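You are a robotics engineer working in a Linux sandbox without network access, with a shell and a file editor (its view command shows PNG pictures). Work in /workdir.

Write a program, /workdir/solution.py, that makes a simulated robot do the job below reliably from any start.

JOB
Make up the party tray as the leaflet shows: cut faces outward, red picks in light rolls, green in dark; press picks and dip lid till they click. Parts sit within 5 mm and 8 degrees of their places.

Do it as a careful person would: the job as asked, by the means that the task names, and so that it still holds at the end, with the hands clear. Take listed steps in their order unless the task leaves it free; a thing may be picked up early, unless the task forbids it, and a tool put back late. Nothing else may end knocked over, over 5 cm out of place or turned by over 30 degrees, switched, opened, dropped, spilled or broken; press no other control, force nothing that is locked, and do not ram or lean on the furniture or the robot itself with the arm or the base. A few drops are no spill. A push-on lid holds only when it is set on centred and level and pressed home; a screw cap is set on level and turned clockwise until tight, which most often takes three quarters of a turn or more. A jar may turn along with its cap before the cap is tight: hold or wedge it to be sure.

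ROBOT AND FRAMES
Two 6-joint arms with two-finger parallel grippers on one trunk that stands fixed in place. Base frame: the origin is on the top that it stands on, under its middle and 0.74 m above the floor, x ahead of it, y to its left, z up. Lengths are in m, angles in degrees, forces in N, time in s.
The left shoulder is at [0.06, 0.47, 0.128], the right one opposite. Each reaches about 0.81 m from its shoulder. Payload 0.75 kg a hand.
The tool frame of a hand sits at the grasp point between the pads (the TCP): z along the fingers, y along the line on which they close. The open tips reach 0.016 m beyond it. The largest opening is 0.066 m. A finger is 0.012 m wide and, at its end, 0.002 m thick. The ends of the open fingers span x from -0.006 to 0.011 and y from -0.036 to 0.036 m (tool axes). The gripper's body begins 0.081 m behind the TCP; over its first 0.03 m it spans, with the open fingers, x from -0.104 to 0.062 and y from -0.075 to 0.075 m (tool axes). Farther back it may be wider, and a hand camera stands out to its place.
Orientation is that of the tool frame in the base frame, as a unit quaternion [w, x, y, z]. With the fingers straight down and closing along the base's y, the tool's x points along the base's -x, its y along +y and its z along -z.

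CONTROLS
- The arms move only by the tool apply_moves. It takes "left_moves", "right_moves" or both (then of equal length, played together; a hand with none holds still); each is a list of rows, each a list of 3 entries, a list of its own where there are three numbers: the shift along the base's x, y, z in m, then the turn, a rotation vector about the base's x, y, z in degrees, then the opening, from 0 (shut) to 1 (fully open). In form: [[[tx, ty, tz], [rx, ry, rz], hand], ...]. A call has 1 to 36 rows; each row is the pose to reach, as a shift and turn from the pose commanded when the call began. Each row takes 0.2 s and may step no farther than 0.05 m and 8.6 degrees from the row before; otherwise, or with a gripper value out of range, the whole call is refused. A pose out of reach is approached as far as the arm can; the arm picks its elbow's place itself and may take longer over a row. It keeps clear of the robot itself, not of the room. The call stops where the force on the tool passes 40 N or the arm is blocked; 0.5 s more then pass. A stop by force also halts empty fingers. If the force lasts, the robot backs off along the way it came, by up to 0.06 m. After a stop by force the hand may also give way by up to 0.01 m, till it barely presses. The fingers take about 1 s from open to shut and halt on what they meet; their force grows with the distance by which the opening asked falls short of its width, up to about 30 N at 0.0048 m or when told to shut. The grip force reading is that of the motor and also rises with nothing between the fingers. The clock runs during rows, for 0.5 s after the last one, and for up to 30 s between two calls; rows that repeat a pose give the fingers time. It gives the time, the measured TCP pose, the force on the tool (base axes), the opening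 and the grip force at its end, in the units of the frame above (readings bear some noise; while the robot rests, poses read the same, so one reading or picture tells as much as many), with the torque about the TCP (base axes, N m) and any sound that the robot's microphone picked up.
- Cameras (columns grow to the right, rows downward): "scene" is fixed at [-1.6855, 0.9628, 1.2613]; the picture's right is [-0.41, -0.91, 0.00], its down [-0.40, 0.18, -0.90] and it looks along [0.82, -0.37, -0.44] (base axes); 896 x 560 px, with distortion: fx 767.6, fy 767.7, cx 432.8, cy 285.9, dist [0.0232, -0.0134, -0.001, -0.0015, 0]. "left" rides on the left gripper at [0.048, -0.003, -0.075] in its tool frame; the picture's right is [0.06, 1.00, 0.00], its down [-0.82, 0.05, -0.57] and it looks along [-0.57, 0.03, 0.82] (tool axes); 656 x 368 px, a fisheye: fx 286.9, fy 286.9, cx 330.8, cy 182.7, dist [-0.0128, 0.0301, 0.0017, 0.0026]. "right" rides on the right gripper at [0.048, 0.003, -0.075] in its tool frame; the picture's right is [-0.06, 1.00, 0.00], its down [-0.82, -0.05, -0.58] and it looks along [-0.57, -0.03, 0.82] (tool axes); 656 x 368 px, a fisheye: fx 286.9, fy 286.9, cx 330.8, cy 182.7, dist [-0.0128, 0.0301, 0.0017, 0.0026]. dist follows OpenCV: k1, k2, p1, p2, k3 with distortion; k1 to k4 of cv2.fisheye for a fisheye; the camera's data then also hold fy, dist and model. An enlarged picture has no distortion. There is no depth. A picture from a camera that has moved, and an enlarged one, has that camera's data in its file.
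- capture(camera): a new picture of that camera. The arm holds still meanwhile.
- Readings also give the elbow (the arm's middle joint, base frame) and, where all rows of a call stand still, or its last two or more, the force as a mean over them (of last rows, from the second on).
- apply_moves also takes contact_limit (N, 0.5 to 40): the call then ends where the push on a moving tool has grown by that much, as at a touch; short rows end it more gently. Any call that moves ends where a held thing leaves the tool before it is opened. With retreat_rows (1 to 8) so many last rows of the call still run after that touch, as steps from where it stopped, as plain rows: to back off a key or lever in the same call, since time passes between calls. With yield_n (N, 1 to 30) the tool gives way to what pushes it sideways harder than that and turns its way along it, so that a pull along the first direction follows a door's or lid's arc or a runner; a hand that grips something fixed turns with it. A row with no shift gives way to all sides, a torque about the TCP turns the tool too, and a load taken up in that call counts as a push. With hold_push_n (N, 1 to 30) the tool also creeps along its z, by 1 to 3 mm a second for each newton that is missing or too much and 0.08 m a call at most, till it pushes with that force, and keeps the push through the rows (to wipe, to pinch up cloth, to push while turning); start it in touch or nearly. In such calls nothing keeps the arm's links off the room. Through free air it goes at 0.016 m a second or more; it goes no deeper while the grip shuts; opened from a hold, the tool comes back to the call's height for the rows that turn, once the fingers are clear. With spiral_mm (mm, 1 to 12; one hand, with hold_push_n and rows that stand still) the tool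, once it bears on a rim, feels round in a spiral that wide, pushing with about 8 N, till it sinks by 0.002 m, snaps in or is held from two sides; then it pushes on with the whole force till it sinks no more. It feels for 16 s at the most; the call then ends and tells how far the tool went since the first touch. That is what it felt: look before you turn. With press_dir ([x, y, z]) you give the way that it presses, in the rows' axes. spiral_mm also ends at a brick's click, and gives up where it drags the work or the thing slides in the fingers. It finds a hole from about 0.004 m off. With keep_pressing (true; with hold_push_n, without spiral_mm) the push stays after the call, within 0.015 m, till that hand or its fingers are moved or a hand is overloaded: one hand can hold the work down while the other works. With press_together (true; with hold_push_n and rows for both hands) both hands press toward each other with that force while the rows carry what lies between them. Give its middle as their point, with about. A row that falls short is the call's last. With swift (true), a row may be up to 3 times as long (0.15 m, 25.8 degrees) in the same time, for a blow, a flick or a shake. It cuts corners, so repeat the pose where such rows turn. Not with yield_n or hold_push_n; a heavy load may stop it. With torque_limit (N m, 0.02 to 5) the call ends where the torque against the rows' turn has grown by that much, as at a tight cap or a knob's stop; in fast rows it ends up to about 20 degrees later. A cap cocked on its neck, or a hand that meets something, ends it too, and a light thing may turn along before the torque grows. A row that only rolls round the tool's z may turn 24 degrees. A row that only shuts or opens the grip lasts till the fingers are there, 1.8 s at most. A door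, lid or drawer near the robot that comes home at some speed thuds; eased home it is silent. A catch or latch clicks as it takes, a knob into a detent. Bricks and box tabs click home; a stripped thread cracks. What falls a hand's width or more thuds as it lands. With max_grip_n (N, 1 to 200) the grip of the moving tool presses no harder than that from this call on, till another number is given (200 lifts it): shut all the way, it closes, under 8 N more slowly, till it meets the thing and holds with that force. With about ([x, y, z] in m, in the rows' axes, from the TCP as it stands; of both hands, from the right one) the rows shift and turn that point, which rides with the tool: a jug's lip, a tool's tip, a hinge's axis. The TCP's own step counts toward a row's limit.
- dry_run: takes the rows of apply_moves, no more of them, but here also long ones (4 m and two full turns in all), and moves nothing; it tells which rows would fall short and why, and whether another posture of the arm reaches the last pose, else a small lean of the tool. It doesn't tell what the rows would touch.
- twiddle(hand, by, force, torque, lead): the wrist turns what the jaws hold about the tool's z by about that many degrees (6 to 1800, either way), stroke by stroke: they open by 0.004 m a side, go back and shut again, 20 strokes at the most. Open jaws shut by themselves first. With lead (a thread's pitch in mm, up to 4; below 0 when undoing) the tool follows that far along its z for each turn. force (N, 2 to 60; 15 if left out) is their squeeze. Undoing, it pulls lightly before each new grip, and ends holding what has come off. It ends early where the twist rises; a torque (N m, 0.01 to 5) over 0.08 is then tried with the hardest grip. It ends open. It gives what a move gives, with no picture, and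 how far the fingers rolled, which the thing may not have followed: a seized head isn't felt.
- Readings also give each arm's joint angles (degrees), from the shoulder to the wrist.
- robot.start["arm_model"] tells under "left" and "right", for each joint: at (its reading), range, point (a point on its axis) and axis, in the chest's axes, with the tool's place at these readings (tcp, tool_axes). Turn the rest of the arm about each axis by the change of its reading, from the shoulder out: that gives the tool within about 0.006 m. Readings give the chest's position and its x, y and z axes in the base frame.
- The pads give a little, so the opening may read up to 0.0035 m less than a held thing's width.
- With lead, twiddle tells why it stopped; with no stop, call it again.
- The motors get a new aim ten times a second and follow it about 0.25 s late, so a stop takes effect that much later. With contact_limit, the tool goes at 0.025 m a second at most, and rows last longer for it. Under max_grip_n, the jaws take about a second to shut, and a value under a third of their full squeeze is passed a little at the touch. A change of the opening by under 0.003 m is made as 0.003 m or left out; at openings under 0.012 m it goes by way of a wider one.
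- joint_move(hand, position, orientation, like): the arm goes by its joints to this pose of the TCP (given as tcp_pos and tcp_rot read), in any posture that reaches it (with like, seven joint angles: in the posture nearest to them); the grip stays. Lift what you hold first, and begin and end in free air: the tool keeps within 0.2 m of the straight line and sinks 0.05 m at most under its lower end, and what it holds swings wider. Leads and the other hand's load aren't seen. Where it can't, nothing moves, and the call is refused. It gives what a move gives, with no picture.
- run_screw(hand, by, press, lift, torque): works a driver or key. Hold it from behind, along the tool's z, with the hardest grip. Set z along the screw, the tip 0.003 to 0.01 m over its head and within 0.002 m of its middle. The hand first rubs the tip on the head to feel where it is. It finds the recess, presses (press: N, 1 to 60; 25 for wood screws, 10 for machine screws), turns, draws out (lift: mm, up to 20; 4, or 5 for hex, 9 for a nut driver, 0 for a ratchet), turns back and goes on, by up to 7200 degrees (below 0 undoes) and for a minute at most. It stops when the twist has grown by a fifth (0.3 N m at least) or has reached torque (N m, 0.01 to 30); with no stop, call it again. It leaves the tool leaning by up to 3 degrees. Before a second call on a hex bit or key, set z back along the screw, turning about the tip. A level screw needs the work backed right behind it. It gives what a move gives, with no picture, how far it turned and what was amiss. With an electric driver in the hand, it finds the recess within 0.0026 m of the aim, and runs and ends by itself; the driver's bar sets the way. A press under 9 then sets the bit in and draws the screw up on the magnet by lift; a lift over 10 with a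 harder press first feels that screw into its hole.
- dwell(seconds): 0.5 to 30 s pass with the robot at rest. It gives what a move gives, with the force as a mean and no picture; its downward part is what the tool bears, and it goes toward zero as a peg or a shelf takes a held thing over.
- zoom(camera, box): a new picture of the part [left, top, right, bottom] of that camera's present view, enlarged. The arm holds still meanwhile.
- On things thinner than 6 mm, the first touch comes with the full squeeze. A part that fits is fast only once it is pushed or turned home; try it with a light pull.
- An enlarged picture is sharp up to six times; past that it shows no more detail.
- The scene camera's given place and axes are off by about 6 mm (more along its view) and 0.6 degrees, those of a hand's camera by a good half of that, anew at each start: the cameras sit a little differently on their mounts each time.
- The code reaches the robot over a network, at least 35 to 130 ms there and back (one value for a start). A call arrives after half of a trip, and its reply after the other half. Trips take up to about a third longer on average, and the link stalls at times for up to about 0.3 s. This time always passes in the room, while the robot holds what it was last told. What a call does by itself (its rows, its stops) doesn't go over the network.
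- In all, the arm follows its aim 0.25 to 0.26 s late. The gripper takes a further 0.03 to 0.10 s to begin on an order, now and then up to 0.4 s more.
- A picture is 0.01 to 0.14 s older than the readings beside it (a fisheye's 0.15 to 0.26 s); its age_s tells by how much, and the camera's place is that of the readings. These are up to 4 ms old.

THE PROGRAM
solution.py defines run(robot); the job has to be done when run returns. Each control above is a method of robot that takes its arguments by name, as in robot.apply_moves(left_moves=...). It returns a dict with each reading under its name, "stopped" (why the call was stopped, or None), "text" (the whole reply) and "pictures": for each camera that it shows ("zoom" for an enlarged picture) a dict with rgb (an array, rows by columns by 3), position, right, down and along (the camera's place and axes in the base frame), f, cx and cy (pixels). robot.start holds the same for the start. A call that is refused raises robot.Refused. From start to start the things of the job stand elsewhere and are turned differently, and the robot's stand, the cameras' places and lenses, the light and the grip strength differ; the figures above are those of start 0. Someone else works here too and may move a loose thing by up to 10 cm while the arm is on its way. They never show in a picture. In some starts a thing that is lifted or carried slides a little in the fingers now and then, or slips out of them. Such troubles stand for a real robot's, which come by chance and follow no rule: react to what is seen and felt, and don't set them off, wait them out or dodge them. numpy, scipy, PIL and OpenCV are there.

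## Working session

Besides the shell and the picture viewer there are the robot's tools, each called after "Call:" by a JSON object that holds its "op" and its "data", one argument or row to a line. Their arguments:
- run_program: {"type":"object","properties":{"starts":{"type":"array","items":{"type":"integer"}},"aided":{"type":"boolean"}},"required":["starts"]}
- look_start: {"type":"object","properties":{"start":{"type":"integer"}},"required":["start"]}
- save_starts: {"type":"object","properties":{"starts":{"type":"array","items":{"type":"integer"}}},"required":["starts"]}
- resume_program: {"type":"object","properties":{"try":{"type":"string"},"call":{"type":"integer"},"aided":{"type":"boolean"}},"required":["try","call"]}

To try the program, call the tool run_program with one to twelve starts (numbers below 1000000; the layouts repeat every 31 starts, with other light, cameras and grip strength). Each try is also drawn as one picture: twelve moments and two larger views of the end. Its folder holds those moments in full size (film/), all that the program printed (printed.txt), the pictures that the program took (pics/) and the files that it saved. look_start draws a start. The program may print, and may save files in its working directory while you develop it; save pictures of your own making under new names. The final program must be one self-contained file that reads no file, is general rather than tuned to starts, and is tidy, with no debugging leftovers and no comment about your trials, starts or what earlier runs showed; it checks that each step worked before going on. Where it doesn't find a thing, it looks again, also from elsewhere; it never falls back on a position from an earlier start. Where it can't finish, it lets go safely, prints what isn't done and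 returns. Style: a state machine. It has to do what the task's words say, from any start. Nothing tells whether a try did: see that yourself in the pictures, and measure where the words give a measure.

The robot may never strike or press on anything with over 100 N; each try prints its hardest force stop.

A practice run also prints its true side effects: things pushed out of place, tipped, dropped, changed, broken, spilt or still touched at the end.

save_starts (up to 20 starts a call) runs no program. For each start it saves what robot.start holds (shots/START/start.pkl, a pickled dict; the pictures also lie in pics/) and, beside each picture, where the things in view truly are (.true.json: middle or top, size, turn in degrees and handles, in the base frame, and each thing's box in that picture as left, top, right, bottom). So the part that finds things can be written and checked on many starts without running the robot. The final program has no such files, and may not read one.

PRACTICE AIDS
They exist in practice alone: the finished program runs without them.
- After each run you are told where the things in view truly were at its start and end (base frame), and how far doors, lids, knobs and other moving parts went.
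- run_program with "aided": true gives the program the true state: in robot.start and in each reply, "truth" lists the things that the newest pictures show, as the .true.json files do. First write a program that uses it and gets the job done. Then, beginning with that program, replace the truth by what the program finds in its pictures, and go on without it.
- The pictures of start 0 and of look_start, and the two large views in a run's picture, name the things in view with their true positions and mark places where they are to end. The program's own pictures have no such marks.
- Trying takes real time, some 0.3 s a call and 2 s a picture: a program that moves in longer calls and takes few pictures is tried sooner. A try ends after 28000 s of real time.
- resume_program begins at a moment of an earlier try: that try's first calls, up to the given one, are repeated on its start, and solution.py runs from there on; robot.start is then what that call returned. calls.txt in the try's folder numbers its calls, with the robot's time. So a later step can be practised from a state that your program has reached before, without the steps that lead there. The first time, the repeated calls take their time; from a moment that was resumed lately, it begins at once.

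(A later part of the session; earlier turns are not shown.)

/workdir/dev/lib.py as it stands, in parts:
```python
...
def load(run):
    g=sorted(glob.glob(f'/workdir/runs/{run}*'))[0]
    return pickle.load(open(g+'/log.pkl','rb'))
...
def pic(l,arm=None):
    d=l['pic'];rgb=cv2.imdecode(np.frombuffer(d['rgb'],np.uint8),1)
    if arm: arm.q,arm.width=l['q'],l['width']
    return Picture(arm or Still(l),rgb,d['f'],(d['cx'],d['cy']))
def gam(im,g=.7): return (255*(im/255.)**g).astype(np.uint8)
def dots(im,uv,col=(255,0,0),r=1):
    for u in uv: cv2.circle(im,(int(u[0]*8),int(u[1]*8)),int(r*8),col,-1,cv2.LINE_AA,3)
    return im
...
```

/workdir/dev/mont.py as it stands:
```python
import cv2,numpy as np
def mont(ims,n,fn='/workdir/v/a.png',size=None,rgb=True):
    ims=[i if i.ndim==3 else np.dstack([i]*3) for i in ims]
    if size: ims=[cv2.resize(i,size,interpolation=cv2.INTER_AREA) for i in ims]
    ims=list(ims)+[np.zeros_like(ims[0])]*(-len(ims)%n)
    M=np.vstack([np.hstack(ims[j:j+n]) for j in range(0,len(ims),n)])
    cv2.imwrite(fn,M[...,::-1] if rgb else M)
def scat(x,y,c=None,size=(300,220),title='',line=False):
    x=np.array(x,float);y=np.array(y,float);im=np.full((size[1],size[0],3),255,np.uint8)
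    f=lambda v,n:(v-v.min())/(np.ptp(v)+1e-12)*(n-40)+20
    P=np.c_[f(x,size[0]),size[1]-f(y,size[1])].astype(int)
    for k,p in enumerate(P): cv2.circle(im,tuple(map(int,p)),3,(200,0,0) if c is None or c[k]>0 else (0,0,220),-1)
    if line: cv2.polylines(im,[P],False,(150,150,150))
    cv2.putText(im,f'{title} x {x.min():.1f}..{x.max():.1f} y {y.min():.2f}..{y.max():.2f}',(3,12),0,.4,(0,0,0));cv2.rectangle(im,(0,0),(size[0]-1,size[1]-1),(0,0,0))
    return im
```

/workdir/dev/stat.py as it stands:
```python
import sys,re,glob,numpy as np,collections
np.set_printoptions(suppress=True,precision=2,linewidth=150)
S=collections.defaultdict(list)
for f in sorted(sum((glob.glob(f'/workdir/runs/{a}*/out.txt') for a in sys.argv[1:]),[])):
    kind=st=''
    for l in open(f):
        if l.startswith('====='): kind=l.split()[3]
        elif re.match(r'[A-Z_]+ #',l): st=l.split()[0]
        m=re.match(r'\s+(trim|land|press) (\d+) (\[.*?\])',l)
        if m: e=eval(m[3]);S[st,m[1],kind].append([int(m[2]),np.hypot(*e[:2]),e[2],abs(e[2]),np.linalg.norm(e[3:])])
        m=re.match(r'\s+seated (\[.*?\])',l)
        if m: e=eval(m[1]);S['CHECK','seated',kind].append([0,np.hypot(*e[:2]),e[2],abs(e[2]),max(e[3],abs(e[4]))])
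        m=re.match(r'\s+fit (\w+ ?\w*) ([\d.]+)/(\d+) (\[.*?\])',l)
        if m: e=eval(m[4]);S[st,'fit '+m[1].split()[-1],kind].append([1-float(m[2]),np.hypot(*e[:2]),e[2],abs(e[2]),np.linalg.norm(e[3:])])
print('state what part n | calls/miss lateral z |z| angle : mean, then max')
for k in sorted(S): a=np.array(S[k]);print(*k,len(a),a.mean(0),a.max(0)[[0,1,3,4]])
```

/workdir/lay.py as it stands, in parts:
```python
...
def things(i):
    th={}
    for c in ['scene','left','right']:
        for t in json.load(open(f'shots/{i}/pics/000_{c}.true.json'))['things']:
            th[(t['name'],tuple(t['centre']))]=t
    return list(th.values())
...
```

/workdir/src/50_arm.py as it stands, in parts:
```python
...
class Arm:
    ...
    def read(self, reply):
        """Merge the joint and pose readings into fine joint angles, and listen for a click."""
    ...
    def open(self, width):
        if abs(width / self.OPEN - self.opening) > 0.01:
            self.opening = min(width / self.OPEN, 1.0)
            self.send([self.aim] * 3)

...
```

```bash
cd /workdir && ls runs/023_start43 runs/023_start58 && tail -5 runs/023_start43/printed.txt; tail -5 runs/023_start43/out.txt; tail -3 runs/023_start43/calls.txt; cat dev/devhooks.py; free -m
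```

```text
runs/023_start43:
calls.txt
film
film.png
out.txt
pics
printed.txt
solution.py
texts.txt

runs/023_start58:
calls.txt
ckpt_100.pkl
ckpt_126.pkl
ckpt_151.pkl
ckpt_173.pkl
ckpt_201.pkl
ckpt_223.pkl
ckpt_234.pkl
ckpt_235.pkl
ckpt_269.pkl
ckpt_292.pkl
ckpt_327.pkl
ckpt_337.pkl
ckpt_36.pkl
ckpt_366.pkl
ckpt_392.pkl
ckpt_424.pkl
ckpt_453.pkl
ckpt_480.pkl
ckpt_507.pkl
ckpt_517.pkl
ckpt_55.pkl
ckpt_80.pkl
film
film.png
log.pkl
out.txt
pics
printed.txt
sent.pkl
solution.py
texts.txt
CALIBRATE #0 t0
SURVEY #36 t88
34 83.4 s zoom
35 88.5 s apply_moves
36 88.8 s zoom

import pickle,os,traceback
LOG=[]
_f=None
def P(*a):
    global _f
    _f=_f or open('out.txt','w')
    print(*[np.round(x,4).tolist() if isinstance(x,(np.ndarray,float)) else x for x in a],file=_f,flush=True)
def keep(tag,pic,**kw):
    a=pic.arm
    LOG.append(dict(tag=tag,side=a.side,call=Spy.n,pic=dict(rgb=cv2.imencode('.png' if tag=='survey' else '.jpg',pic.rgb,[cv2.IMWRITE_JPEG_QUALITY,97])[1].tobytes(),f=pic.f,cx=pic.centre[0],cy=pic.centre[1]),camera=pic.camera,q=pic.q,width=pic.width,mount=a.mount,offset=a.offset,balance=a.balance,truth=Spy.truth,**kw))
    return LOG[-1]
def save(robot=None):
    pickle.dump((LOG,{k:v for k,v in robot.start.items()} if robot else None),open('log.pkl','wb'));pickle.dump(SENT,open('sent.pkl','wb'))
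def mmdeg(e): return np.r_[e[:3]/MM,e[3:]/DEG].round(1)
class Spy:
    n=0;texts=None;clock=0;truth=None
    def __init__(s,r): s.r=r;s.start=r.start;s.Refused=r.Refused;Spy.texts=open('texts.txt','w')
    def __getattr__(s,k):
        f=getattr(s.r,k)
        def g(**kw):
            Spy.n+=1
            r=f(**kw);Spy.clock=r.get('clock',Spy.clock);Spy.truth=r.get('truth',Spy.truth)
            print('##',Spy.n,k,{a:(b if 'moves' not in a else (len(b),np.round(b[-1][0],4).tolist(),round(b[-1][2],2))) for a,b in kw.items()},file=Spy.texts)
            if k=='apply_moves':
                side='left' if 'left_moves' in kw else 'right'
                print('\n'.join(l for l in r['text'].split('\n') if not l.startswith(('chest','head','left' if side=='right' else 'right')) and 'elbow' not in l and 'angles' not in l and '_rot' not in l and 'allow' not in l),file=Spy.texts,flush=True)
                for l in r['text'].split('\n'):
                    if not l.startswith(('chest','head','left','right','clock','stops so far')) and l.strip(): P('      >>',Spy.n,l[:200])
            return r
        return g
class _Pk(pickle.Pickler):
    def persistent_id(s,o):
        if isinstance(o,Spy): return 'robot'
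        if isinstance(o,type) and globals().get(o.__name__) is o and o.__module__ in(Spy.__module__,Move.__module__): return 'class:'+o.__name__
def ckpt(state):
    with open(f'ckpt_{Spy.n}.pkl','wb') as f: _Pk(f).dump((Spy.n,state))
def restore(robot,path):
    class U(pickle.Unpickler):
        def persistent_load(s,p): return robot if p=='robot' else globals()[p[6:]]
    Spy.n,state=U(open(path,'rb')).load()
    return state
def wrap_(cls,name):
    def deco(g):
        f=getattr(cls,name);setattr(cls,name,lambda s,*a,**k:g(f,s,*a,**k))
    return deco
CUR=[''];CPU={}
def _state(name):
    @wrap_(TrayMaker,name)
    def _(f,s):
        CUR[0]=name
        if name in('choose','survey','recover') and not s.pictures: ckpt(s)
        if name!='choose': P(f'{name.upper()} #{Spy.n} t{Spy.clock:.0f}')
        t0=time.process_time()
        try: r=f(s)
        finally: CPU[name]=round(CPU.get(name,0)+time.process_time()-t0,1)
        if name=='choose' and r is State.APPROACH:
            m=s.move;P(f'===== #{Spy.n}',m.part.name,m.arm.side,'at',m.part.centre.round(3),'tilt',round(tilt_of(m.part.pose)/DEG),'grip',m.part.GRIPS.index(m.grip),'lean',round(180-(np.arctan2(m.hold[2,0],m.hold[2,2])/DEG)%360),'cost',round(float(m.cost),1),'place',s.table.places.index(m.place) if m.place else m.rest[:3,3].round(3))
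        if name in('survey','inspect'):
            P('   platter',mmdeg(between(np.eye(4),s.table.platter.pose)),'missing',[p.name for p in s.table.parts if p.local is None])
            for k,p in enumerate(s.table.places):
                if p.part: P('   place',k,p.name,_off(p,p.part),p.clicked)
        if name=='check' and s.place and s.place.base: P('   seated',_off(s.place,s.part),s.place.part is s.part,s.place.clicked)
        if name=='grasp': P('   width',s.arm.width)
        return r
def _off(place,part):
    seen=inv(place.pose)@part.pose
    return np.r_[(apply(seen,part.HUB)-part.HUB)/MM,tilt_of(seen)/DEG,((heading(seen[:3,0])/DEG+90)%180-90)*isinstance(part,Roll)].round(1)
for _n in 'calibrate survey choose approach grasp carry line_up set_down press check inspect recover'.split(): _state(_n)
@wrap_(TrayMaker,'setback')
def _(f,s,reason,state):
    P('!!!!! SETBACK',f'#{Spy.n}',reason);return f(s,reason,state)
@wrap_(Arm,'photograph')
def _(f,s,box=Arm.NEAR):
    p=f(s,box);p.entry=keep('survey' if box is Arm.WIDE else CUR[0],p,marks=[],marks2=[],things=[]);return p
FITS=[]
@wrap_(Thing,'fit')
def _(f,s,guess,masks,*a,**k):
    r=f(s,guess,masks,*a,**k);r.masks=masks;FITS.append(r);del FITS[:-80];return r
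def _note(thing,before,p,args,held=False):
    same=[x for x in FITS if thing.local is not None and np.allclose(x.pose,thing.pose,atol=1e-7)];fit=same[-1] if same else max(FITS,key=lambda x:x.share)
    hub=frame(position=thing.HUB)
    P('   fit',thing.name,f'{fit.share:.2f}/{fit.count}',mmdeg(between(before@hub,fit.pose@hub)),'' if same else 'FAILED')
    rows=thing.match(fit.pose,p,2*p.f/380,fit.masks[p]);px=p.project(rows[:,:3]);ok=(rows[:,7]>0)&(np.abs(((px-rows[:,3:5])*rows[:,5:7]).sum(1))<1.8)
    p.entry['marks2']+=px[ok].tolist();p.entry['marks']+=px[~ok].tolist()
    p.entry['things'].append(dict(name=thing.name,before=before,after=fit.pose,args=args,held=held,mask=cv2.imencode('.png',fit.masks[p])[1].tobytes()))
@wrap_(Table,'sight')
def _(f,s,part,pics,*a):
    before=part.pose;held=part.held;FITS.clear()
    try: f(s,part,pics,*a)
    finally: _note(part,before,pics[-1],a,held)
@wrap_(Table,'sight_platter')
def _(f,s,p):
    before=s.platter.pose;FITS.clear()
    try: f(s,p)
    finally: _note(s.platter,before,p,())
@wrap_(Table,'confirm')
def _(f,s,parts,pics):
    b={p:p.pose for p in parts if p.local is not None};f(s,parts,pics)
    for p in b:
        if p.local is None: P('   lost',p.name,apply(b[p],p.HUB).round(3))
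@wrap_(Arm,'trim')
def _(f,s,*a):
    n=Spy.n;e=f(s,*a);P('   trim',Spy.n-n,mmdeg(e));return e
@wrap_(Arm,'land')
def _(f,s,g):
    n=Spy.n;r=f(s,g);P('   land',Spy.n-n,mmdeg(between(g,s.pose)),s.force,s.clicked);return r
@wrap_(Arm,'press')
def _(f,s,g):
    n=Spy.n;b=s.pose;f(s,g);P('   press',Spy.n-n,mmdeg(between(b,s.pose)),s.clicked)
SENT=[]
@wrap_(Arm,'send')
def _(f,s,aims,**k):
    q0=s.q;start=s.aim
    try: f(s,aims,**k)
    finally: SENT.append(dict(n=Spy.n,side=s.side,aims=np.array(aims),start=start,q0=q0,q=s.q,force=s.force,k=k,state=CUR[0],width=s.width))
RESUME=None
def run(robot):
    robot=Spy(robot);t0=time.time()
    try:
        if RESUME:
            job=restore(robot,RESUME);job.calibrate=lambda:State.CHOOSE
            for a in job.arms: a.read(robot.start)
            del job.calibrate;_c=TrayMaker.calibrate;TrayMaker.calibrate=lambda s:State[os.environ.get('ST',FIRST)]
        else: job=TrayMaker(robot)
        job.run()
    except Exception: P(traceback.format_exc());raise
    finally: P('END',Spy.n,Spy.clock,round(time.time()-t0),CPU);save(robot)
FIRST='CHOOSE'
               total        used        free      shared  buff/cache   available
Mem:            3984         350        3445          13         413        3634
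Swap:              0           0           0
```

```bash
cd /workdir && grep -n "=====\|SETBACK\|>>\|press \|land\|width\|lost\|seated" runs/023_start58/out.txt | cut -c1-170
```

```text
4:===== #36 dip cup right at [0.319, -0.225, 0.032] tilt 2 grip 0 lean 5 cost 0.0 place 0
11:   width 0.051
20:   land 1 [0.5, -0.1, -0.2, -0.1, -0.3, 0.2] [1.1, 0.4, 2.6] False
25:   seated [0.6, -0.1, -0.1, 0.0, 0.0] True False
26:===== #55 dip lid right at [0.657, -0.308, 0.003] tilt 0 grip 0 lean -15 cost 1.0 place 1
33:   width 0.0566
42:   land 2 [0.1, 0.9, 1.0, 0.2, -0.1, -0.2] [-2.9, -5.8, 5.4] False
46:   seated [0.8, 0.2, 1.4, 0.5, -0.0] True False
51:   land 1 [0.2, 0.3, -0.1, -0.2, 0.2, 0.1] [6.4, -9.1, -0.7] False
52:      >> 95 heard: snap
53:   press 7 [-1.1, 1.5, -2.3, 0.1, 0.1, -0.1] True
57:   seated [1.2, 0.5, 0.9, 0.5, -0.0] True True
58:===== #100 light roll left at [0.222, 0.392, 0.037] tilt 0 grip 0 lean 0 cost 0.0 place 2
65:   width 0.0433
77:   land 1 [0.5, -0.8, -1.5, -0.3, -0.1, -0.0] [2.2, -3.8, 5.0] False
82:   seated [0.2, 0.8, 0.8, 0.1, -0.1] True False
83:===== #126 light roll left at [0.521, 0.351, 0.035] tilt 1 grip 0 lean 0 cost 0.0 place 4
90:   width 0.0431
99:   land 2 [1.2, -0.6, -0.5, -0.0, -0.2, -0.0] [-2.3, 1.2, 4.2] False
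104:   seated [-2.4, -0.1, 0.7, 0.1, -0.0] True False
105:===== #151 light roll left at [0.215, 0.312, 0.037] tilt 1 grip 2 lean -25 cost 2.7 place 3
112:   width 0.0483
121:   land 1 [-0.4, 0.0, 0.1, -0.2, -0.1, 0.0] [-1.4, 1.5, 2.3] False
126:   seated [0.0, 0.7, 0.8, 0.0, 0.1] True False
127:===== #173 dark roll left at [0.384, 0.399, 0.035] tilt 1 grip 0 lean 0 cost 0.0 place 6
134:   width 0.0431
146:   land 2 [0.1, -1.3, 1.2, -0.5, 0.1, -0.1] [-1.9, 1.8, 4.0] False
151:   seated [0.1, 1.0, 0.2, 0.1, 0.2] True False
152:===== #201 dark roll left at [0.296, 0.317, 0.037] tilt 1 grip 0 lean 15 cost 0.3 place 7
159:   width 0.043
168:   land 1 [0.2, -1.3, -1.0, -0.3, -0.1, -0.1] [2.3, -6.3, 6.1] False
173:   seated [0.2, -1.1, 0.3, 0.0, 0.4] True False
174:===== #223 dark roll left at [0.26, 0.497, 0.035] tilt 13 grip 0 lean 15 cost 0.3 place 5
181:!!!!! SETBACK #234 the fingers did not close on the dark roll as they should
184:   lost dark roll [0.26, 0.498, 0.035]
193:===== #269 dark roll left at [0.254, 0.511, 0.017] tilt 5 grip 0 lean 15 cost 0.2 place 5
200:   width 0.0428
209:   land 1 [0.0, -0.5, -4.2, 0.0, -0.1, 0.1] [2.3, -1.9, 1.3] False
214:!!!!! SETBACK #292 the dark roll is not seen where it should be
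236:===== #337 red pick right at [0.479, -0.352, 0.071] tilt 0 grip 0 lean 0 cost 0.0 place 8
243:   width 0.0115
258:   land 1 [0.4, 0.5, -1.0, 0.3, -0.2, -0.1] [4.8, 6.9, 2.0] False
260:   land 1 [0.2, 0.9, -0.0, 0.2, -0.2, -0.0] [0.6, 0.1, 2.0] False
261:      >> 362 heard: snap
262:   press 3 [0.1, -0.5, -2.3, -0.2, 0.3, 0.1] True
267:   seated [0.7, -0.2, -1.6, 0.2, 0.0] True True
268:===== #366 red pick right at [0.481, -0.226, 0.071] tilt 0 grip 0 lean -5 cost 0.0 place 9
275:   width 0.0115
286:   land 1 [-0.2, 0.1, -2.6, 0.0, 0.0, -0.3] [1.0, 1.9, 0.5] False
288:   land 1 [0.3, 0.3, 0.4, 0.2, -0.3, -0.1] [0.2, 0.6, 1.8] False
289:      >> 388 heard: snap
290:   press 2 [-0.3, -0.1, -2.8, -0.4, 0.2, 0.4] True
295:   seated [-0.1, -0.2, -2.1, 0.1, -0.0] True True
296:===== #392 red pick right at [0.479, -0.394, 0.071] tilt 0 grip 0 lean -30 cost 1.1 place 10
303:   width 0.0116
314:   land 1 [-1.0, 0.3, -1.1, -0.1, -0.2, -0.1] [0.7, 0.8, 2.0] False
316:   land 2 [0.5, 1.6, 1.3, 0.4, -0.4, 0.2] [1.8, 2.8, 5.6] False
317:      >> 420 heard: snap
318:   press 2 [-0.0, -0.0, -1.0, 0.1, -0.2, -0.0] True
323:   seated [-0.3, 0.0, -0.6, 0.7, 0.0] True True
324:===== #424 green pick right at [0.48, -0.269, 0.071] tilt 0 grip 0 lean 0 cost 0.0 place 13
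331:   width 0.0116
342:   land 2 [0.1, 0.1, -1.8, 0.0, -0.1, -0.1] [-0.9, -1.2, 1.1] False
344:   land 1 [0.8, 1.2, -0.3, 0.0, -0.1, 0.1] [0.8, -0.4, 2.3] False
345:      >> 449 heard: snap
346:   press 2 [0.5, -0.4, -2.2, 0.2, 0.2, -0.1] True
351:   seated [1.7, 0.5, -2.1, 0.3, 0.0] True True
352:===== #453 green pick right at [0.479, -0.436, 0.071] tilt 0 grip 0 lean -20 cost 0.5 place 12
359:   width 0.0115
374:   land 1 [-0.4, -0.4, -0.7, 0.2, -0.0, -0.2] [7.3, 11.6, 0.8] False
376:   land 2 [0.8, 0.9, 2.4, 0.5, -0.2, 0.1] [0.6, 0.2, 5.5] False
377:      >> 476 heard: snap
378:   press 2 [-0.1, 0.7, -1.6, 0.3, 0.1, -0.1] True
383:   seated [0.2, -0.3, -0.5, 0.9, 0.0] True True
384:===== #480 green pick right at [0.479, -0.31, 0.071] tilt 0 grip 0 lean -20 cost 0.5 place 11
391:   width 0.0115
402:   land 1 [0.1, -0.3, -0.5, 0.2, 0.0, -0.1] [10.3, 9.7, 0.4] False
404:   land 2 [0.2, 1.6, 3.1, 0.6, -0.4, 0.3] [-7.0, -6.1, 3.5] False
405:      >> 503 heard: snap
406:   press 2 [0.2, 1.1, -1.0, 0.3, -0.3, 0.1] True
411:   seated [2.2, -0.9, 2.5, 1.0, -0.0] True True
```

```bash
cd /workdir && sed -n 174,236p runs/023_start58/out.txt | cut -c1-170; cat runs/023_start58/printed.txt | tail -30 | cut -c1-220; cat dev/show.py; cat dev/lib.py
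```

```text
===== #223 dark roll left at [0.26, 0.497, 0.035] tilt 13 grip 0 lean 15 cost 0.3 place 5
APPROACH #223 t500
   fit dark roll 0.97/87 [0.1, 0.2, 0.2, 0.1, -0.5, 0.3] 
   trim 0 [-0.7, -0.2, -0.1, -0.1, 0.3, -0.3]
   fit dark roll 0.51/91 [0.1, 0.1, 0.1, 0.2, -0.1, 0.0] 
GRASP #231 t518
   trim 0 [-3.6, -3.3, -4.2, -0.6, 0.8, -0.7]
!!!!! SETBACK #234 the fingers did not close on the dark roll as they should
RECOVER #234 t527
SURVEY #235 t529
   lost dark roll [0.26, 0.498, 0.035]
   platter [377.5, 4.7, -0.1, -0.0, 0.1, 4.7] missing []
   place 0 dip cup [0.6, -0.1, -0.1, 0.0, 0.0] False
   place 1 dip lid [1.2, 0.9, 0.3, 0.3, -0.0] True
   place 2 light roll [1.3, 0.1, 0.6, 0.8, -0.1] False
   place 3 light roll [-0.2, -0.6, 0.8, 1.0, -0.5] False
   place 4 light roll [-2.5, -0.8, 0.1, 0.9, -0.2] False
   place 6 dark roll [-0.0, 0.8, 0.0, 1.0, 0.1] False
   place 7 dark roll [-0.8, -1.6, 0.7, 0.8, 0.2] False
===== #269 dark roll left at [0.254, 0.511, 0.017] tilt 5 grip 0 lean 15 cost 0.2 place 5
APPROACH #269 t612
   fit dark roll 0.98/88 [0.4, 0.7, 2.2, 1.9, -0.2, -0.1] 
   trim 0 [-0.7, 0.2, 0.7, 0.1, 0.0, -0.2]
   fit dark roll 0.90/162 [0.3, -0.0, 0.2, 0.1, -0.8, -0.2] 
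GRASP #276 t646
   trim 0 [-0.4, -0.5, -0.5, -0.0, 0.2, 0.0]
   width 0.0428
CARRY #280 t655
   fit platter 0.89/79 [0.1, 1.4, -0.6, 0.0, -0.1, -0.0] 
   fit dark roll 0.85/60 [0.1, -0.3, -0.2, -0.0, 0.1, -0.2] 
LINE_UP #284 t666
   trim 1 [-0.5, -0.2, -1.3, 0.0, 0.3, 0.1]
   fit platter 0.79/55 [-0.0, -0.0, -0.0, -0.0, 0.0, 0.0] 
   fit dark roll 0.87/61 [-0.1, 0.0, 0.1, 0.2, 0.1, -0.0] 
SET_DOWN #288 t672
   land 1 [0.0, -0.5, -4.2, 0.0, -0.1, 0.1] [2.3, -1.9, 1.3] False
CHECK #290 t676
   fit platter 0.83/89 [-0.0, 0.1, -0.1, 0.1, 0.0, -0.1] 
   fit dark roll 0.91/82 [1.0, -1.0, -2.0, 2.8, 0.5, -0.9] 
   fit dark roll 0.52/47 [1.6, -1.5, -0.7, 0.0, -0.0, 0.1] FAILED
!!!!! SETBACK #292 the dark roll is not seen where it should be
RECOVER #292 t678
SURVEY #292 t678
   platter [377.7, 4.8, -0.3, 0.1, -0.0, 4.8] missing []
   place 0 dip cup [0.6, -0.1, -0.1, 0.0, 0.0] False
   place 1 dip lid [1.1, 0.2, 0.5, 0.5, -0.0] True
   place 2 light roll [1.3, 0.4, 1.0, 0.7, -0.0] False
   place 3 light roll [0.1, -0.8, 1.0, 0.3, 0.3] False
   place 4 light roll [-2.7, -0.5, 0.7, 0.9, -0.2] False
   place 5 dark roll [-2.4, -1.6, -8.8, 4.2, -1.6] False
   place 6 dark roll [0.2, 1.6, 1.0, 1.2, -0.3] False
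   place 7 dark roll [-0.5, -1.7, 1.2, 1.3, 0.1] False
INSPECT #327 t762
   platter [377.6, 4.9, -0.1, 0.0, 0.0, 4.9] missing []
   place 0 dip cup [0.6, -0.1, -0.1, 0.0, 0.0] False
   place 1 dip lid [1.1, 0.2, 0.5, 0.5, -0.0] True
   place 2 light roll [1.3, 0.1, 0.5, 1.1, -0.1] False
   place 3 light roll [-0.3, -0.7, 0.7, 0.9, 0.1] False
   place 4 light roll [-2.1, 0.2, 0.7, 0.7, -0.0] False
   place 5 dark roll [-1.6, -1.0, -8.7, 4.3, -0.4] False
   place 6 dark roll [0.6, 1.2, 0.4, 0.3, -1.0] False
   place 7 dark roll [-0.1, -1.5, 1.1, 1.9, -0.3] False
===== #337 red pick right at [0.479, -0.352, 0.071] tilt 0 grip 0 lean 0 cost 0.0 place 8
import sys
exec(open('/workdir/dev/lib.py').read())
LOG,_=load(sys.argv[1]);pat=sys.argv[2] if len(sys.argv)>2 else ''
sel=[l for l in LOG if l['tag']!='survey' and pat in l['tag'] or pat=='survey'==l['tag']]
if len(sys.argv)>3: sel=eval('sel['+sys.argv[3]+']')
n=int(sys.argv[4]) if len(sys.argv)>4 else 4
ims=[]
for l in sel:
    im=gam(pic(l).rgb).copy()
    for k,col in(('marks',(255,0,255)),('marks2',(0,255,255))):
        if k in l: dots(im,l[k],col,1.2)
    cv2.putText(im,f"{l.get('call','')} {l['tag']}",(5,30),0,1,(255,255,0),2);ims.append(im)
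s=min(656,1600//n);mont(ims,n,size=(s,s))
import glob,pickle,sys,os
for _f in sorted(glob.glob('/workdir/src/[0-9]*.py')): exec(compile(open(_f).read(),_f,'exec'))
sys.path.insert(0,'/workdir/dev');sys.path.insert(0,'/workdir')
from mont import mont,scat
np.set_printoptions(suppress=True,linewidth=190,precision=3)
def mmdeg(e): return np.r_[e[:3]/MM,e[3:]/DEG].round(1)
def load(run):
    g=sorted(glob.glob(f'/workdir/runs/{run}*'))[0]
    return pickle.load(open(g+'/log.pkl','rb'))
class Still:
    def __init__(s,l): s.q,s.width,s.mount,s.balance,s.side=l['q'],l['width'],l['mount'],l.get('balance',np.ones(3,np.float32)),l['side'];s.tool=l['camera']@inv(l['mount'])
    def pose_at(s,q): return s.tool
def pic(l,arm=None):
    d=l['pic'];rgb=cv2.imdecode(np.frombuffer(d['rgb'],np.uint8),1)
    if arm: arm.q,arm.width=l['q'],l['width']
    return Picture(arm or Still(l),rgb,d['f'],(d['cx'],d['cy']))
def gam(im,g=.7): return (255*(im/255.)**g).astype(np.uint8)
def dots(im,uv,col=(255,0,0),r=1):
    for u in uv: cv2.circle(im,(int(u[0]*8),int(u[1]*8)),int(r*8),col,-1,cv2.LINE_AA,3)
    return im
def contour(im,mask,col=(0,255,0)):
    cv2.drawContours(im,cv2.findContours(mask.astype(np.uint8),cv2.RETR_LIST,cv2.CHAIN_APPROX_NONE)[0],-1,col,1);return im
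show=lambda m:np.ascontiguousarray((np.clip(m,0,1)*255).astype(np.uint8).swapaxes(0,1)[::-1,::-1])
def mosaic(pics,h=.005):
    O=Overhead({p:p.clear for p in pics},None);W=[O.worth(p,h) for p in pics]
    return sum(O.flat(p,p.colour,h)*w[...,None] for p,w in zip(pics,W))/(sum(W)[...,None]+1e-3)
from lay import things as _things
def truth(i):
    cwd=os.getcwd();os.chdir('/workdir');t=_things(i%31);os.chdir(cwd);return t
class FakeRobot:
    def __init__(s,st): s.start=st
def survey(run):
    fn=f'/workdir/dev/cache/{run}.pkl';LOG,st=load(run)
    arms={s:Arm(FakeRobot(st),s) for s in('left','right')};pics=[pic(l,arms[l['side']]) for l in LOG if l['tag']=='survey'][:16]
    pl=Platter('platter')
    if not os.path.exists(fn):
        t0=time.time();pl.pose=calibrate(pl,pics);miss=np.zeros(1)
        t=[t for t in truth(int(run.split('start')[1])) if 'platter' in t['name']][0]
        print(run,(miss*1e3).round(1),mmdeg(between(frame(rz((t['yaw']+90)*DEG),np.array(t['centre'])*[1,1,0]),pl.pose))[[0,1,5]],round(time.time()-t0))
        for a in arms.values(): print('   ',(a.offset/DEG).round(1),(a.mount[:3,3]*1e3).round(1),a.balance)
        pickle.dump((pl.pose,{s:(a.offset,a.mount,a.balance) for s,a in arms.items()}),open(fn,'wb'))
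    pl.pose,c=pickle.load(open(fn,'rb'))
    for s,a in arms.items(): a.offset,a.mount,a.balance=c[s]
    for p in pics: p.register()
    return arms,pics,pl
def crop(p,part,pose,mask=None,half=.06,size=260):
    im=gam(p.rgb).copy();c=p.project(apply(pose,part.HUB));r=half*p.scale(apply(pose,part.HUB));k=size/(2*r)
    im=cv2.warpAffine(im,np.array([[k,0,size/2-k*c[0]],[0,k,size/2-k*c[1]]]),(size,size),flags=cv2.INTER_CUBIC)
    rows=part.match(pose,p,3*p.f/380,p.clear if mask is None else mask);px=p.project(rows[:,:3]);ok=(rows[:,7]>0)&(np.abs(((px-rows[:,3:5])*rows[:,5:7]).sum(1))<1.6)
    dots(im,(px[ok]-c)*k+size/2,(0,255,255),1.2);dots(im,(px[~ok]-c)*k+size/2,(255,0,255),1.2);return im
def table(i):
    arms,pics,pl=survey(f'013_start{i}');T=Table();T.platter=pl
    L,T.rack.pose,T.board.pose,T.leaflet.pose=pickle.load(open(f'/workdir/dev/cache/T{i}.pkl','rb'))
    for p,l in zip(T.parts,L): p.local=l
    return arms,pics,T
```

```bash
cd /workdir && python3 - <<'E'
exec(open('dev/lib.py').read())
LOG,_=load('023_start58')
sel=[l for l in LOG if l['tag']!='survey' and 223<=l['call']<=292]
ims=[]
for l in sel:
    im=gam(pic(l).rgb).copy()
    for k,col in(('marks',(255,0,255)),('marks2',(0,255,255))):
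        if k in l: dots(im,l[k],col,1.2)
    cv2.putText(im,f"{l.get('call','')} {l['tag']}",(5,30),0,1,(255,255,0),2);ims.append(im)
mont(ims,4,size=(400,400))
E
awk '/^## 22[3-9] |^## 23[0-5] /{p=1} /^## 236 /{p=0} p' runs/023_start58/texts.txt | cut -c1-200 | grep -v torque; python3 -c "
import sys;sys.path.insert(0,'dev')
from lay import things
for t in things(58%31):
    if 'roll' in t['name'] or 'board' in t['name']: print({k:v for k,v in t.items() if k!='box'})
" | cut -c1-250
```

```text
## 223 zoom {'camera': 'left', 'box': [150, 0, 510, 200]}
## 224 apply_moves {'left_moves': (6, [0.0001, 0.0021, 0.0224], 0.89)}
clock: 502.7
left_tcp_pos: [0.3179, -0.0711, 0.1104]
left_force: [-1.4, 1.3, -2.4]
left_gripper_width: 0.0581
left_finger_force: 0.1
## 225 apply_moves {'left_moves': (20, [0.1289, 0.3456, 0.0293], 0.89)}
clock: 507.3
left_tcp_pos: [0.4488, 0.2707, 0.1497]
left_force: [6.0, -4.5, 0.8]
left_gripper_width: 0.0581
left_finger_force: 0.1
## 226 apply_moves {'left_moves': (20, [-0.1667, 0.2283, -0.0281], 0.89)}
clock: 512.0
left_tcp_pos: [0.2821, 0.4995, 0.1313]
left_force: [4.2, 1.1, 0.5]
left_gripper_width: 0.0581
left_finger_force: 0.0
## 227 apply_moves {'left_moves': (6, [0.0009, 0.001, -0.0342], 0.89)}
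clock: 513.9
left_tcp_pos: [0.2822, 0.5003, 0.1005]
left_force: [0.3, 0.3, 2.3]
left_gripper_width: 0.0581
left_finger_force: 0.0
## 228 apply_moves {'left_moves': (3, [0.0, 0.0, 0.0], 1.0)}
clock: 515.3
left_tcp_pos: [0.2818, 0.5001, 0.0994]
left_force: [2.1, -0.2, 1.3]
left_mean force: [1.86, 0.38, 1.74]
left_gripper_width: 0.0659
left_finger_force: 0.1
## 229 zoom {'camera': 'left', 'box': [150, 0, 510, 200]}
## 230 apply_moves {'left_moves': (5, [-0.0064, -0.0035, -0.024], 1.0)}
clock: 517.6
left_tcp_pos: [0.275, 0.4982, 0.0764]
left_force: [0.7, 0.3, 2.2]
left_gripper_width: 0.0659
left_finger_force: 0.0
## 231 zoom {'camera': 'left', 'box': [150, 0, 510, 200]}
## 232 apply_moves {'left_moves': (7, [-0.0059, -0.0017, -0.0243], 1.0)}
clock: 520.3
left_tcp_pos: [0.272, 0.499, 0.0564]
left_force: [-0.5, 0.8, 16.9]
left_gripper_width: 0.0654
left_finger_force: 0.2
## 233 apply_moves {'left_moves': (4, [0.0, 0.0, 0.0], 0.0), 'max_grip_n': 4}
clock: 526.0
left_tcp_pos: [0.2709, 0.4989, 0.0535]
left_force: [1.0, 2.5, 6.0]
left_mean force: [1.91, 2.59, 10.74]
left_gripper_width: 0.0
left_finger_force: 11.4
## 234 apply_moves {'left_moves': (4, [0.0, 0.0, 0.0], 0.0), 'max_grip_n': 6}
clock: 527.4
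left_tcp_pos: [0.2709, 0.4988, 0.0535]
left_force: [1.1, 1.8, 6.4]
left_mean force: [1.86, 1.7, 6.52]
left_gripper_width: 0.0
left_finger_force: 11.2
## 235 apply_moves {'left_moves': (3, [0.0, 0.0, 0.0], 0.21)}
clock: 528.9
left_tcp_pos: [0.2697, 0.4963, 0.0532]
left_force: [-0.7, -0.8, 8.4]
left_mean force: [-0.48, 0.06, 8.49]
left_gripper_width: 0.0134
left_finger_force: 0.0
{'name': 'cutting board', 'centre': [0.371, 0.33, 0.005], 'size': [0.28, 0.32, 0.01], 'yaw': -93.0, 'tilt': 0, 'foot_top_z': [0.0, 0.01]}
{'name': 'cutting board', 'centre': [0.357, -0.33, 0.016], 'size': [0.28, 0.32, 0.032], 'yaw': -91.0, 'tilt': 0, 'foot_top_z': [0.0, 0.032]}
```

View /workdir/v/a.png

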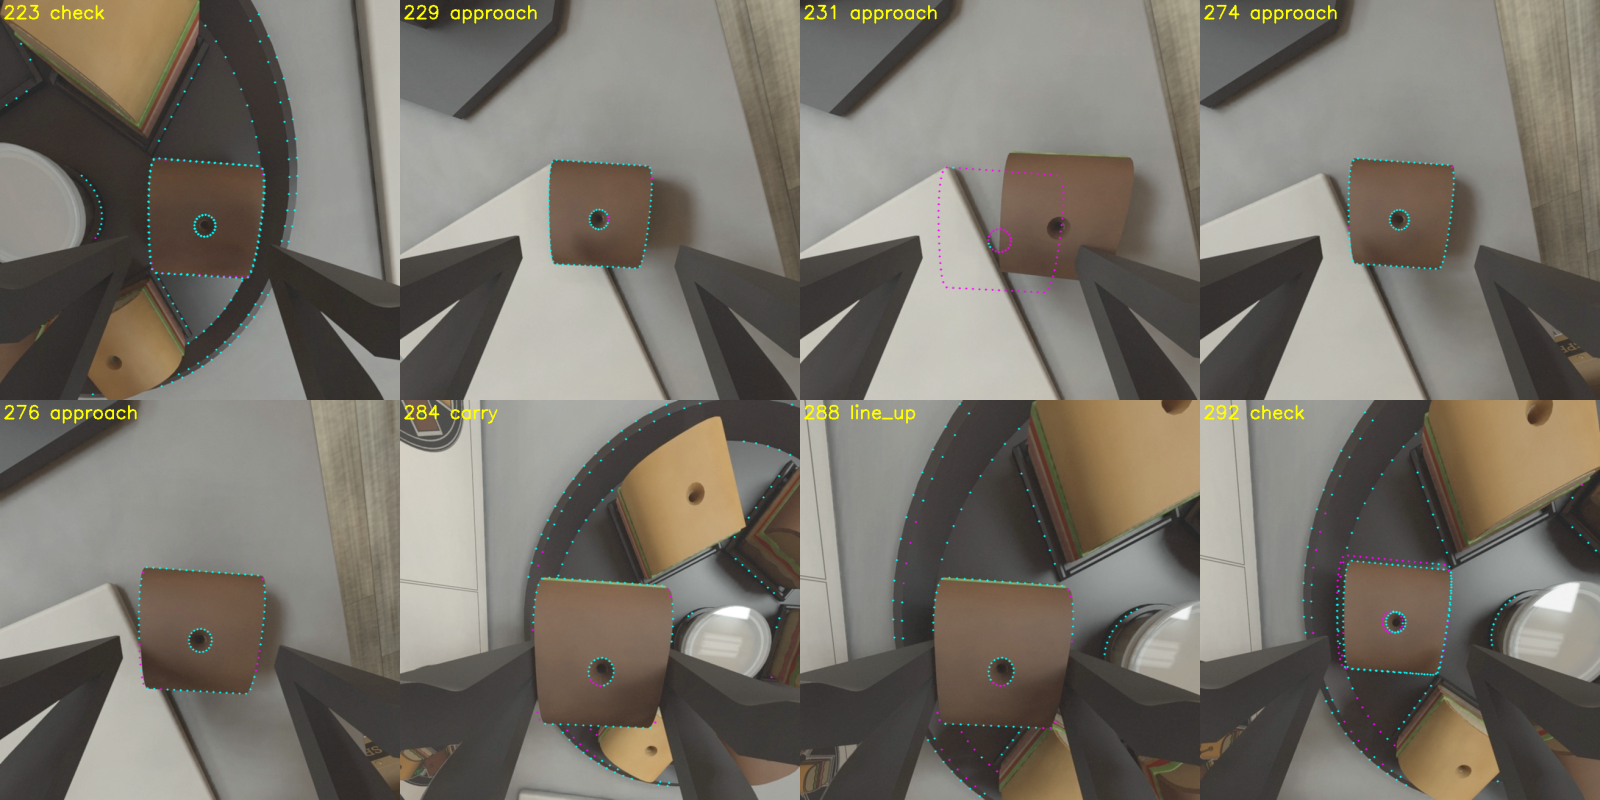

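```bash
cd /workdir && grep -n -B8 -A3 "SETBACK" runs/022_start1/out.txt | cut -c1-150 | head -60; grep -v "apply_moves\|zoom" runs/023_start58/calls.txt | head; cat src/40_things.py | sed -n 1,75p
```

```text
1-CALIBRATE #0 t0
2-SURVEY #36 t91
3-   platter [387.8, -13.7, 0.1, 0.1, -0.0, 0.0] missing []
4-===== #36 dip cup right at [0.574, -0.439, 0.018] tilt 3 grip 0 lean 0 cost 0.0 place 0
5-APPROACH #36 t91
6-   fit dip cup 0.99/99 [1.6, 1.1, 0.3, 0.3, -0.8, -0.0] 
7-   fit dip cup 0.43/43 [0.8, 0.4, -0.1, 0.2, -0.4, -0.0] FAILED
8:!!!!! SETBACK #40 the dip cup is not seen where it should be
9-RECOVER #40 t132
10-SURVEY #40 t132
11-   platter [387.7, -14.1, -0.3, 0.1, -0.0, 0.0] missing []
--
113-CHECK #188 t456
114-   fit platter 0.93/111 [-0.2, 0.1, -0.1, -0.0, -0.0, 0.0] 
115-   fit light roll 0.89/89 [0.2, -0.3, 0.5, -0.1, 0.3, -0.2] 
116-   fit light roll 0.70/70 [0.2, -0.1, 0.2, 0.0, 0.0, 0.1] 
117-   seated [-1.1, 1.1, 0.2, 0.1, -0.1] True False
118-===== #190 light roll left at [0.29, 0.488, 0.033] tilt 23 grip 0 lean 10 cost 2.7 place [0.15, 0.0, 0.0]
119-APPROACH #190 t458
120-   fit light roll 0.20/18 [0.8, -4.1, 0.6, -6.5, -6.0, -1.4] FAILED
121:!!!!! SETBACK #195 the light roll is not seen where it should be
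122-RECOVER #195 t470
123-SURVEY #195 t470
124-   platter [387.7, -14.1, 0.4, -0.1, -0.1, -0.1] missing []
--
434-   press 2 [0.1, -0.3, -1.6, 0.0, 0.1, -0.2] True
435-CHECK #538 t1191
436-   fit platter 0.90/87 [0.0, -0.1, 0.1, -0.1, 0.0, -0.2] 
437-   fit dark roll 0.77/67 [1.0, 0.6, 0.1, 0.3, 0.1, 0.8] 
438-   fit green pick 0.94/51 [-0.9, -1.2, -0.0, 0.0, 0.0, -0.0] 
439-   seated [0.6, 0.0, -1.7, 0.1, 0.0] True True
440-INSPECT #540 t1192
441-   lost light roll [0.433, 0.061, 0.033]
442:!!!!! SETBACK #550 a light roll is not in its place
443-RECOVER #550 t1215
444-SURVEY #550 t1215
445-   platter [387.7, -13.8, -0.3, 0.2, 0.1, -0.0] missing []
--
453-   place 7 dark roll [1.7, -1.9, 0.9, 1.5, 0.4] False
454-   place 8 red pick [-0.4, -0.3, -1.2, 0.3, -0.0] True
455-   place 9 red pick [-0.9, 0.3, -1.5, 0.2, 0.0] True
456-   place 10 red pick [-1.6, -0.4, -1.1, 1.6, 0.0] True
457-   place 11 green pick [-2.0, 1.3, -2.1, 0.3, 0.0] True
458-   place 12 green pick [1.2, -0.2, -0.9, 0.1, -0.0] True
459-   place 13 green pick [1.3, 0.5, -1.0, 0.5, -0.0] True
460-INSPECT #583 t1292
461:!!!!! SETBACK #593 a dark roll is not in its place
462-RECOVER #593 t1339
463-SURVEY #593 t1339
464-   platter [387.7, -13.6, -0.0, 0.1, 0.1, -0.1] missing []
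# ------------------------------------------------------------------ things

class Thing:
    """Something made of convex pieces; its pose follows the base that it is attached to."""

    PIECES = ()
    HUB = np.zeros(3)

    def __init__(self, name):
        self.name = name
        self.base = self.local = None

    @property
    def pose(self):
        return self.local if self.base is None else self.base.pose @ self.local

    @pose.setter
    def pose(self, pose):
        self.local = pose if self.base is None else inv(self.base.pose) @ pose

    def attach(self, base):
        pose, self.base = self.pose, base
        self.pose = pose

    @property
    def centre(self):
        return apply(self.pose, self.HUB)

    def solids(self):
        return [apply(self.pose, piece) for piece in self.PIECES]

    def fit(self, guess, masks, reaches, spread, grain=0.6, **options):
        """Fit the shape to the pictures, given with a mask of where each may show it."""
        return Fit(lambda pose, picture, reach: self.match(pose, picture, reach, masks[picture], **options),
                   guess, list(masks), reaches, spread, grain, self.HUB)

    @staticmethod
    def line(pose, picture, points, outward, normal=UP):
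        """Points, pixels and normals of an edge that lies in the plane with that normal."""
        points, along, outward = apply(pose, points), np.cross(normal, outward) @ pose[:3, :3].T, outward @ pose[:3, :3].T
        return points, *picture.normals(points, along, outward)


class Fixture(Thing):
    """A large, flat thing that is lighter (SHADE 1) or darker (-1) than what lies round its rim."""

    RIM, NORMAL, SHADE = None, UP, 1

    def sweep(self, masks, places):
        """Of the places (x, y, yaw), the pose whose rim shows the best step in brightness."""
        poses = frame(rz(places[:, 2]), places * [1, 1, 0])
        inside, outside = (apply(poses, self.RIM[0] + self.RIM[1] * side * 0.009) for side in (-1, 1))
        score = 0
        for picture, mask in masks.items():
            image = np.dstack([np.log(picture.blue + 8), mask])
            within, without = picture.read(image, inside), picture.read(image, outside)
            step = np.clip(self.SHADE * (within - without)[..., 0], -0.15, 0.15)
            score = score + (step * (within[..., 1] * without[..., 1] > 0.99)).sum(1)
        return poses[np.argmax(score)]

    def match(self, pose, picture, reach, mask):
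        return picture.edges(picture.blue, *self.line(pose, picture, *self.RIM, self.NORMAL), reach, 0, 0.02, mask)

    def locate(self, masks, places):
        """Find the thing at one of the places."""
        fit = self.fit(self.sweep(masks, places), masks, (12, 8, 6, 4, 3), [0.02, 0.02, 1e-4, 1e-4, 1e-4, 0.1], 1.0)
        if fit.share > 0.35:
            self.pose = fit.pose
        elif self.local is None:
            raise Trouble(f"the {self.name} is not seen")


class Board(Fixture):
    RIM = rectangle(0.16, 0.14, [0, 0, 0.01])
    PIECES = (block((-160, 160), (-140, 140), (0, 10)),)
```

```bash
cd /workdir && for r in 31 54; do grep -n -B12 -A3 "SETBACK" runs/023_start$r/out.txt | cut -c1-150; done; python3 dev/stat.py 023 2>&1 | head -50
```

```text
137-   fit platter 0.94/60 [0.4, -0.0, 0.3, 0.0, -0.1, 0.1] 
138-   fit dark roll 0.78/63 [-0.0, 0.1, 0.0, 0.0, 0.0, 0.2] 
139-SET_DOWN #189 t434
140-   land 1 [-0.8, -1.1, 0.4, -0.2, -0.2, 0.1] [1.4, -2.1, 3.3] False
141-CHECK #191 t439
142-   fit platter 0.92/91 [-0.4, -0.1, 0.0, 0.0, -0.0, 0.0] 
143-   fit dark roll 0.90/90 [-0.3, 0.0, 0.7, 1.1, 0.1, -0.2] 
144-   fit dark roll 0.84/84 [0.2, -0.3, 0.7, 0.1, -0.1, 0.2] 
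145-   seated [1.4, 0.7, 0.7, 0.1, 0.1] True False
146-===== #193 dark roll left at [0.39, 0.479, 0.033] tilt 12 grip 0 lean 15 cost 0.2 place 7
147-APPROACH #193 t441
148-   fit dark roll 0.09/8 [0.6, -3.4, 0.6, 1.1, 0.2, -0.0] FAILED
149:!!!!! SETBACK #198 the dark roll is not seen where it should be
150-RECOVER #198 t453
151-SURVEY #198 t453
152-   platter [381.9, -2.6, -0.0, -0.1, -0.1, 3.0] missing []
132-   fit platter 0.95/94 [0.4, 0.1, -0.1, -0.0, 0.0, -0.1] 
133-   fit light roll 0.76/62 [0.5, 0.3, -1.9, -0.3, 1.0, -0.3] 
134-SET_DOWN #187 t401
135-   land 2 [1.4, 0.8, -0.2, 0.3, -0.2, -0.1] [0.8, 1.6, 2.9] False
136-CHECK #190 t405
137-   fit platter 0.94/124 [0.1, 0.1, -0.0, 0.0, -0.0, -0.0] 
138-   fit light roll 0.92/92 [-0.7, -0.2, 1.8, -0.2, 0.5, 0.1] 
139-   fit light roll 0.75/75 [0.6, 0.2, 0.2, -0.0, 0.1, -0.3] 
140-   seated [1.6, 0.2, 0.2, 0.1, -0.3] True False
141-===== #192 dark roll right at [0.179, -0.129, 0.028] tilt 0 grip 0 lean 0 cost 0.0 place 7
142-APPROACH #192 t407
143-   fit dark roll 0.13/13 [6.1, 7.3, 6.5, -0.9, -0.4, 0.8] FAILED
144:!!!!! SETBACK #197 the dark roll is not seen where it should be
145-RECOVER #197 t416
146-SURVEY #197 t416
147-   platter [389.6, -54.9, -0.0, 0.0, -0.1, -2.2] missing []
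state what part n | calls/miss lateral z |z| angle : mean, then max
APPROACH fit cup cup 10 [0.02 0.58 0.07 0.41 1.23] [0.06 1.35 2.   4.12]
APPROACH fit lid lid 10 [0.08 0.6  0.17 0.63 0.39] [0.18 1.88 1.7  1.77]
APPROACH fit pick pick 60 [ 0.06  0.75 -0.08  0.42  0.2 ] [0.18 2.62 1.3  0.67]
APPROACH fit roll roll 70 [0.12 0.78 0.52 0.81 0.93] [0.91 9.51 6.5  4.07]
APPROACH trim cup 5 [ 0.4   0.97 -0.22  0.34  0.29] [1.   1.2  0.5  0.42]
APPROACH trim lid 5 [ 0.8   0.98 -0.84  1.12  0.2 ] [2.   1.24 2.   0.36]
APPROACH trim pick 30 [ 0.33  0.78 -0.03  0.69  0.32] [2.   1.22 2.5  0.66]
APPROACH trim roll 34 [ 0.35  0.79 -0.05  0.69  0.27] [2.   1.43 2.1  0.51]
CARRY fit cup cup 5 [0.03 0.36 0.3  0.42 0.52] [0.08 0.71 0.9  0.78]
CARRY fit lid lid 5 [0.12 0.6  0.52 0.52 0.26] [0.24 1.14 1.2  0.45]
CARRY fit pick pick 30 [0.06 0.46 0.25 0.63 1.6 ] [0.18 1.08 1.8  5.7 ]
CARRY fit platter cup 5 [0.08 0.41 0.04 0.12 0.12] [0.17 0.71 0.2  0.17]
CARRY fit platter lid 5 [0.07 0.47 0.02 0.18 0.12] [0.1  0.76 0.3  0.3 ]
CARRY fit platter pick 30 [0.07 0.5  0.12 0.32 0.12] [0.16 1.66 1.3  0.24]
CARRY fit platter roll 30 [0.11 0.76 0.02 0.4  0.13] [0.27 1.64 0.9  0.3 ]
CARRY fit roll pick 30 [0.1  0.82 0.25 0.26 0.53] [0.29 3.23 1.3  1.27]
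CARRY fit roll roll 33 [0.18 0.8  0.1  0.71 1.22] [0.29 2.16 2.3  3.67]
CHECK fit cup cup 10 [0.04 0.37 0.18 0.48 0.34] [0.13 1.14 3.3  1.  ]
CHECK fit lid lid 10 [ 0.03  0.51  0.47  0.51 30.35] [  0.08   0.78   1.   100.61]
CHECK fit pick pick 30 [0.06 1.29 0.19 0.58 0.08] [0.23 4.7  1.6  0.28]
CHECK fit platter cup 5 [0.09 0.27 0.04 0.16 0.09] [0.14 0.32 0.3  0.2 ]
CHECK fit platter lid 10 [ 0.07  0.26 -0.04  0.14  0.05] [0.11 0.51 0.6  0.14]
CHECK fit platter pick 30 [0.09 0.32 0.08 0.34 0.07] [0.24 1.66 2.5  0.22]
CHECK fit platter roll 30 [ 0.08  0.24 -0.1   0.18  0.1 ] [0.2  0.71 0.9  0.4 ]
CHECK fit roll pick 30 [0.11 1.08 0.16 0.18 0.38] [0.36 2.62 0.4  0.86]
CHECK fit roll roll 63 [0.14 0.73 0.54 0.69 0.81] [0.48 2.19 3.   4.95]
CHECK seated cup 5 [ 0.    0.76 -0.1   0.1   0.02] [0.   0.92 0.1  0.1 ]
CHECK seated lid 10 [0.   0.81 1.12 1.12 0.91] [0.  1.3 2.  5.8]
CHECK seated pick 30 [ 0.    1.02 -1.36  1.64  0.33] [0.   3.63 4.   1.  ]
CHECK seated roll 29 [0.   1.37 0.43 0.43 0.29] [0.   3.74 1.   1.4 ]
GRASP trim cup 5 [ 0.4   0.8  -0.38  0.7   0.3 ] [1.   1.08 1.7  0.54]
GRASP trim lid 5 [ 0.4   0.81 -0.64  0.72  0.32] [1.   1.14 2.   0.66]
GRASP trim pick 30 [0.43 0.63 0.17 0.56 0.26] [2.   1.17 1.8  0.58]
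GRASP trim roll 34 [ 0.26  0.86 -0.22  0.63  0.29] [2.   4.88 4.2  1.22]
LINE_UP fit cup cup 5 [0.01 0.06 0.   0.08 0.12] [0.03 0.2  0.2  0.22]
LINE_UP fit lid lid 5 [ 0.05  0.13 -0.26  0.26  0.33] [0.11 0.22 0.7  0.81]
LINE_UP fit pick pick 41 [ 0.09  0.16 -0.05  0.32  0.28] [0.2  1.1  2.   1.22]
LINE_UP fit platter cup 5 [0.06 0.43 0.14 0.18 0.07] [0.13 0.71 0.3  0.14]
LINE_UP fit platter lid 5 [0.07 0.33 0.06 0.14 0.08] [0.13 0.72 0.2  0.22]
LINE_UP fit platter pick 41 [ 0.08  0.37 -0.14  0.33  0.08] [0.17 1.84 2.   0.22]
LINE_UP fit platter roll 33 [0.08 0.33 0.08 0.27 0.1 ] [0.22 1.43 1.8  0.42]
LINE_UP fit roll pick 41 [0.15 0.43 0.22 0.27 0.35] [0.35 1.39 1.2  0.83]
LINE_UP fit roll roll 36 [0.17 0.2  0.03 0.2  0.49] [0.3  1.35 1.9  2.97]
LINE_UP trim cup 5 [0.4  0.61 0.36 0.68 0.22] [2.   0.81 1.3  0.24]
LINE_UP trim lid 5 [ 1.    0.67 -0.16  0.52  0.31] [2.   1.2  0.9  0.37]
LINE_UP trim pick 41 [ 0.66  0.79 -0.07  1.06  0.26] [2.   2.06 3.6  0.57]
LINE_UP trim roll 36 [0.58 0.7  0.12 0.79 0.3 ] [2.   2.06 1.7  0.71]
PRESS fit lid lid 5 [0.06 0.19 0.56 0.56 0.48] [0.1  0.28 1.8  0.85]
PRESS fit platter lid 5 [ 0.08  0.37 -0.34  0.34  0.15] [0.11 0.76 0.8  0.37]
```

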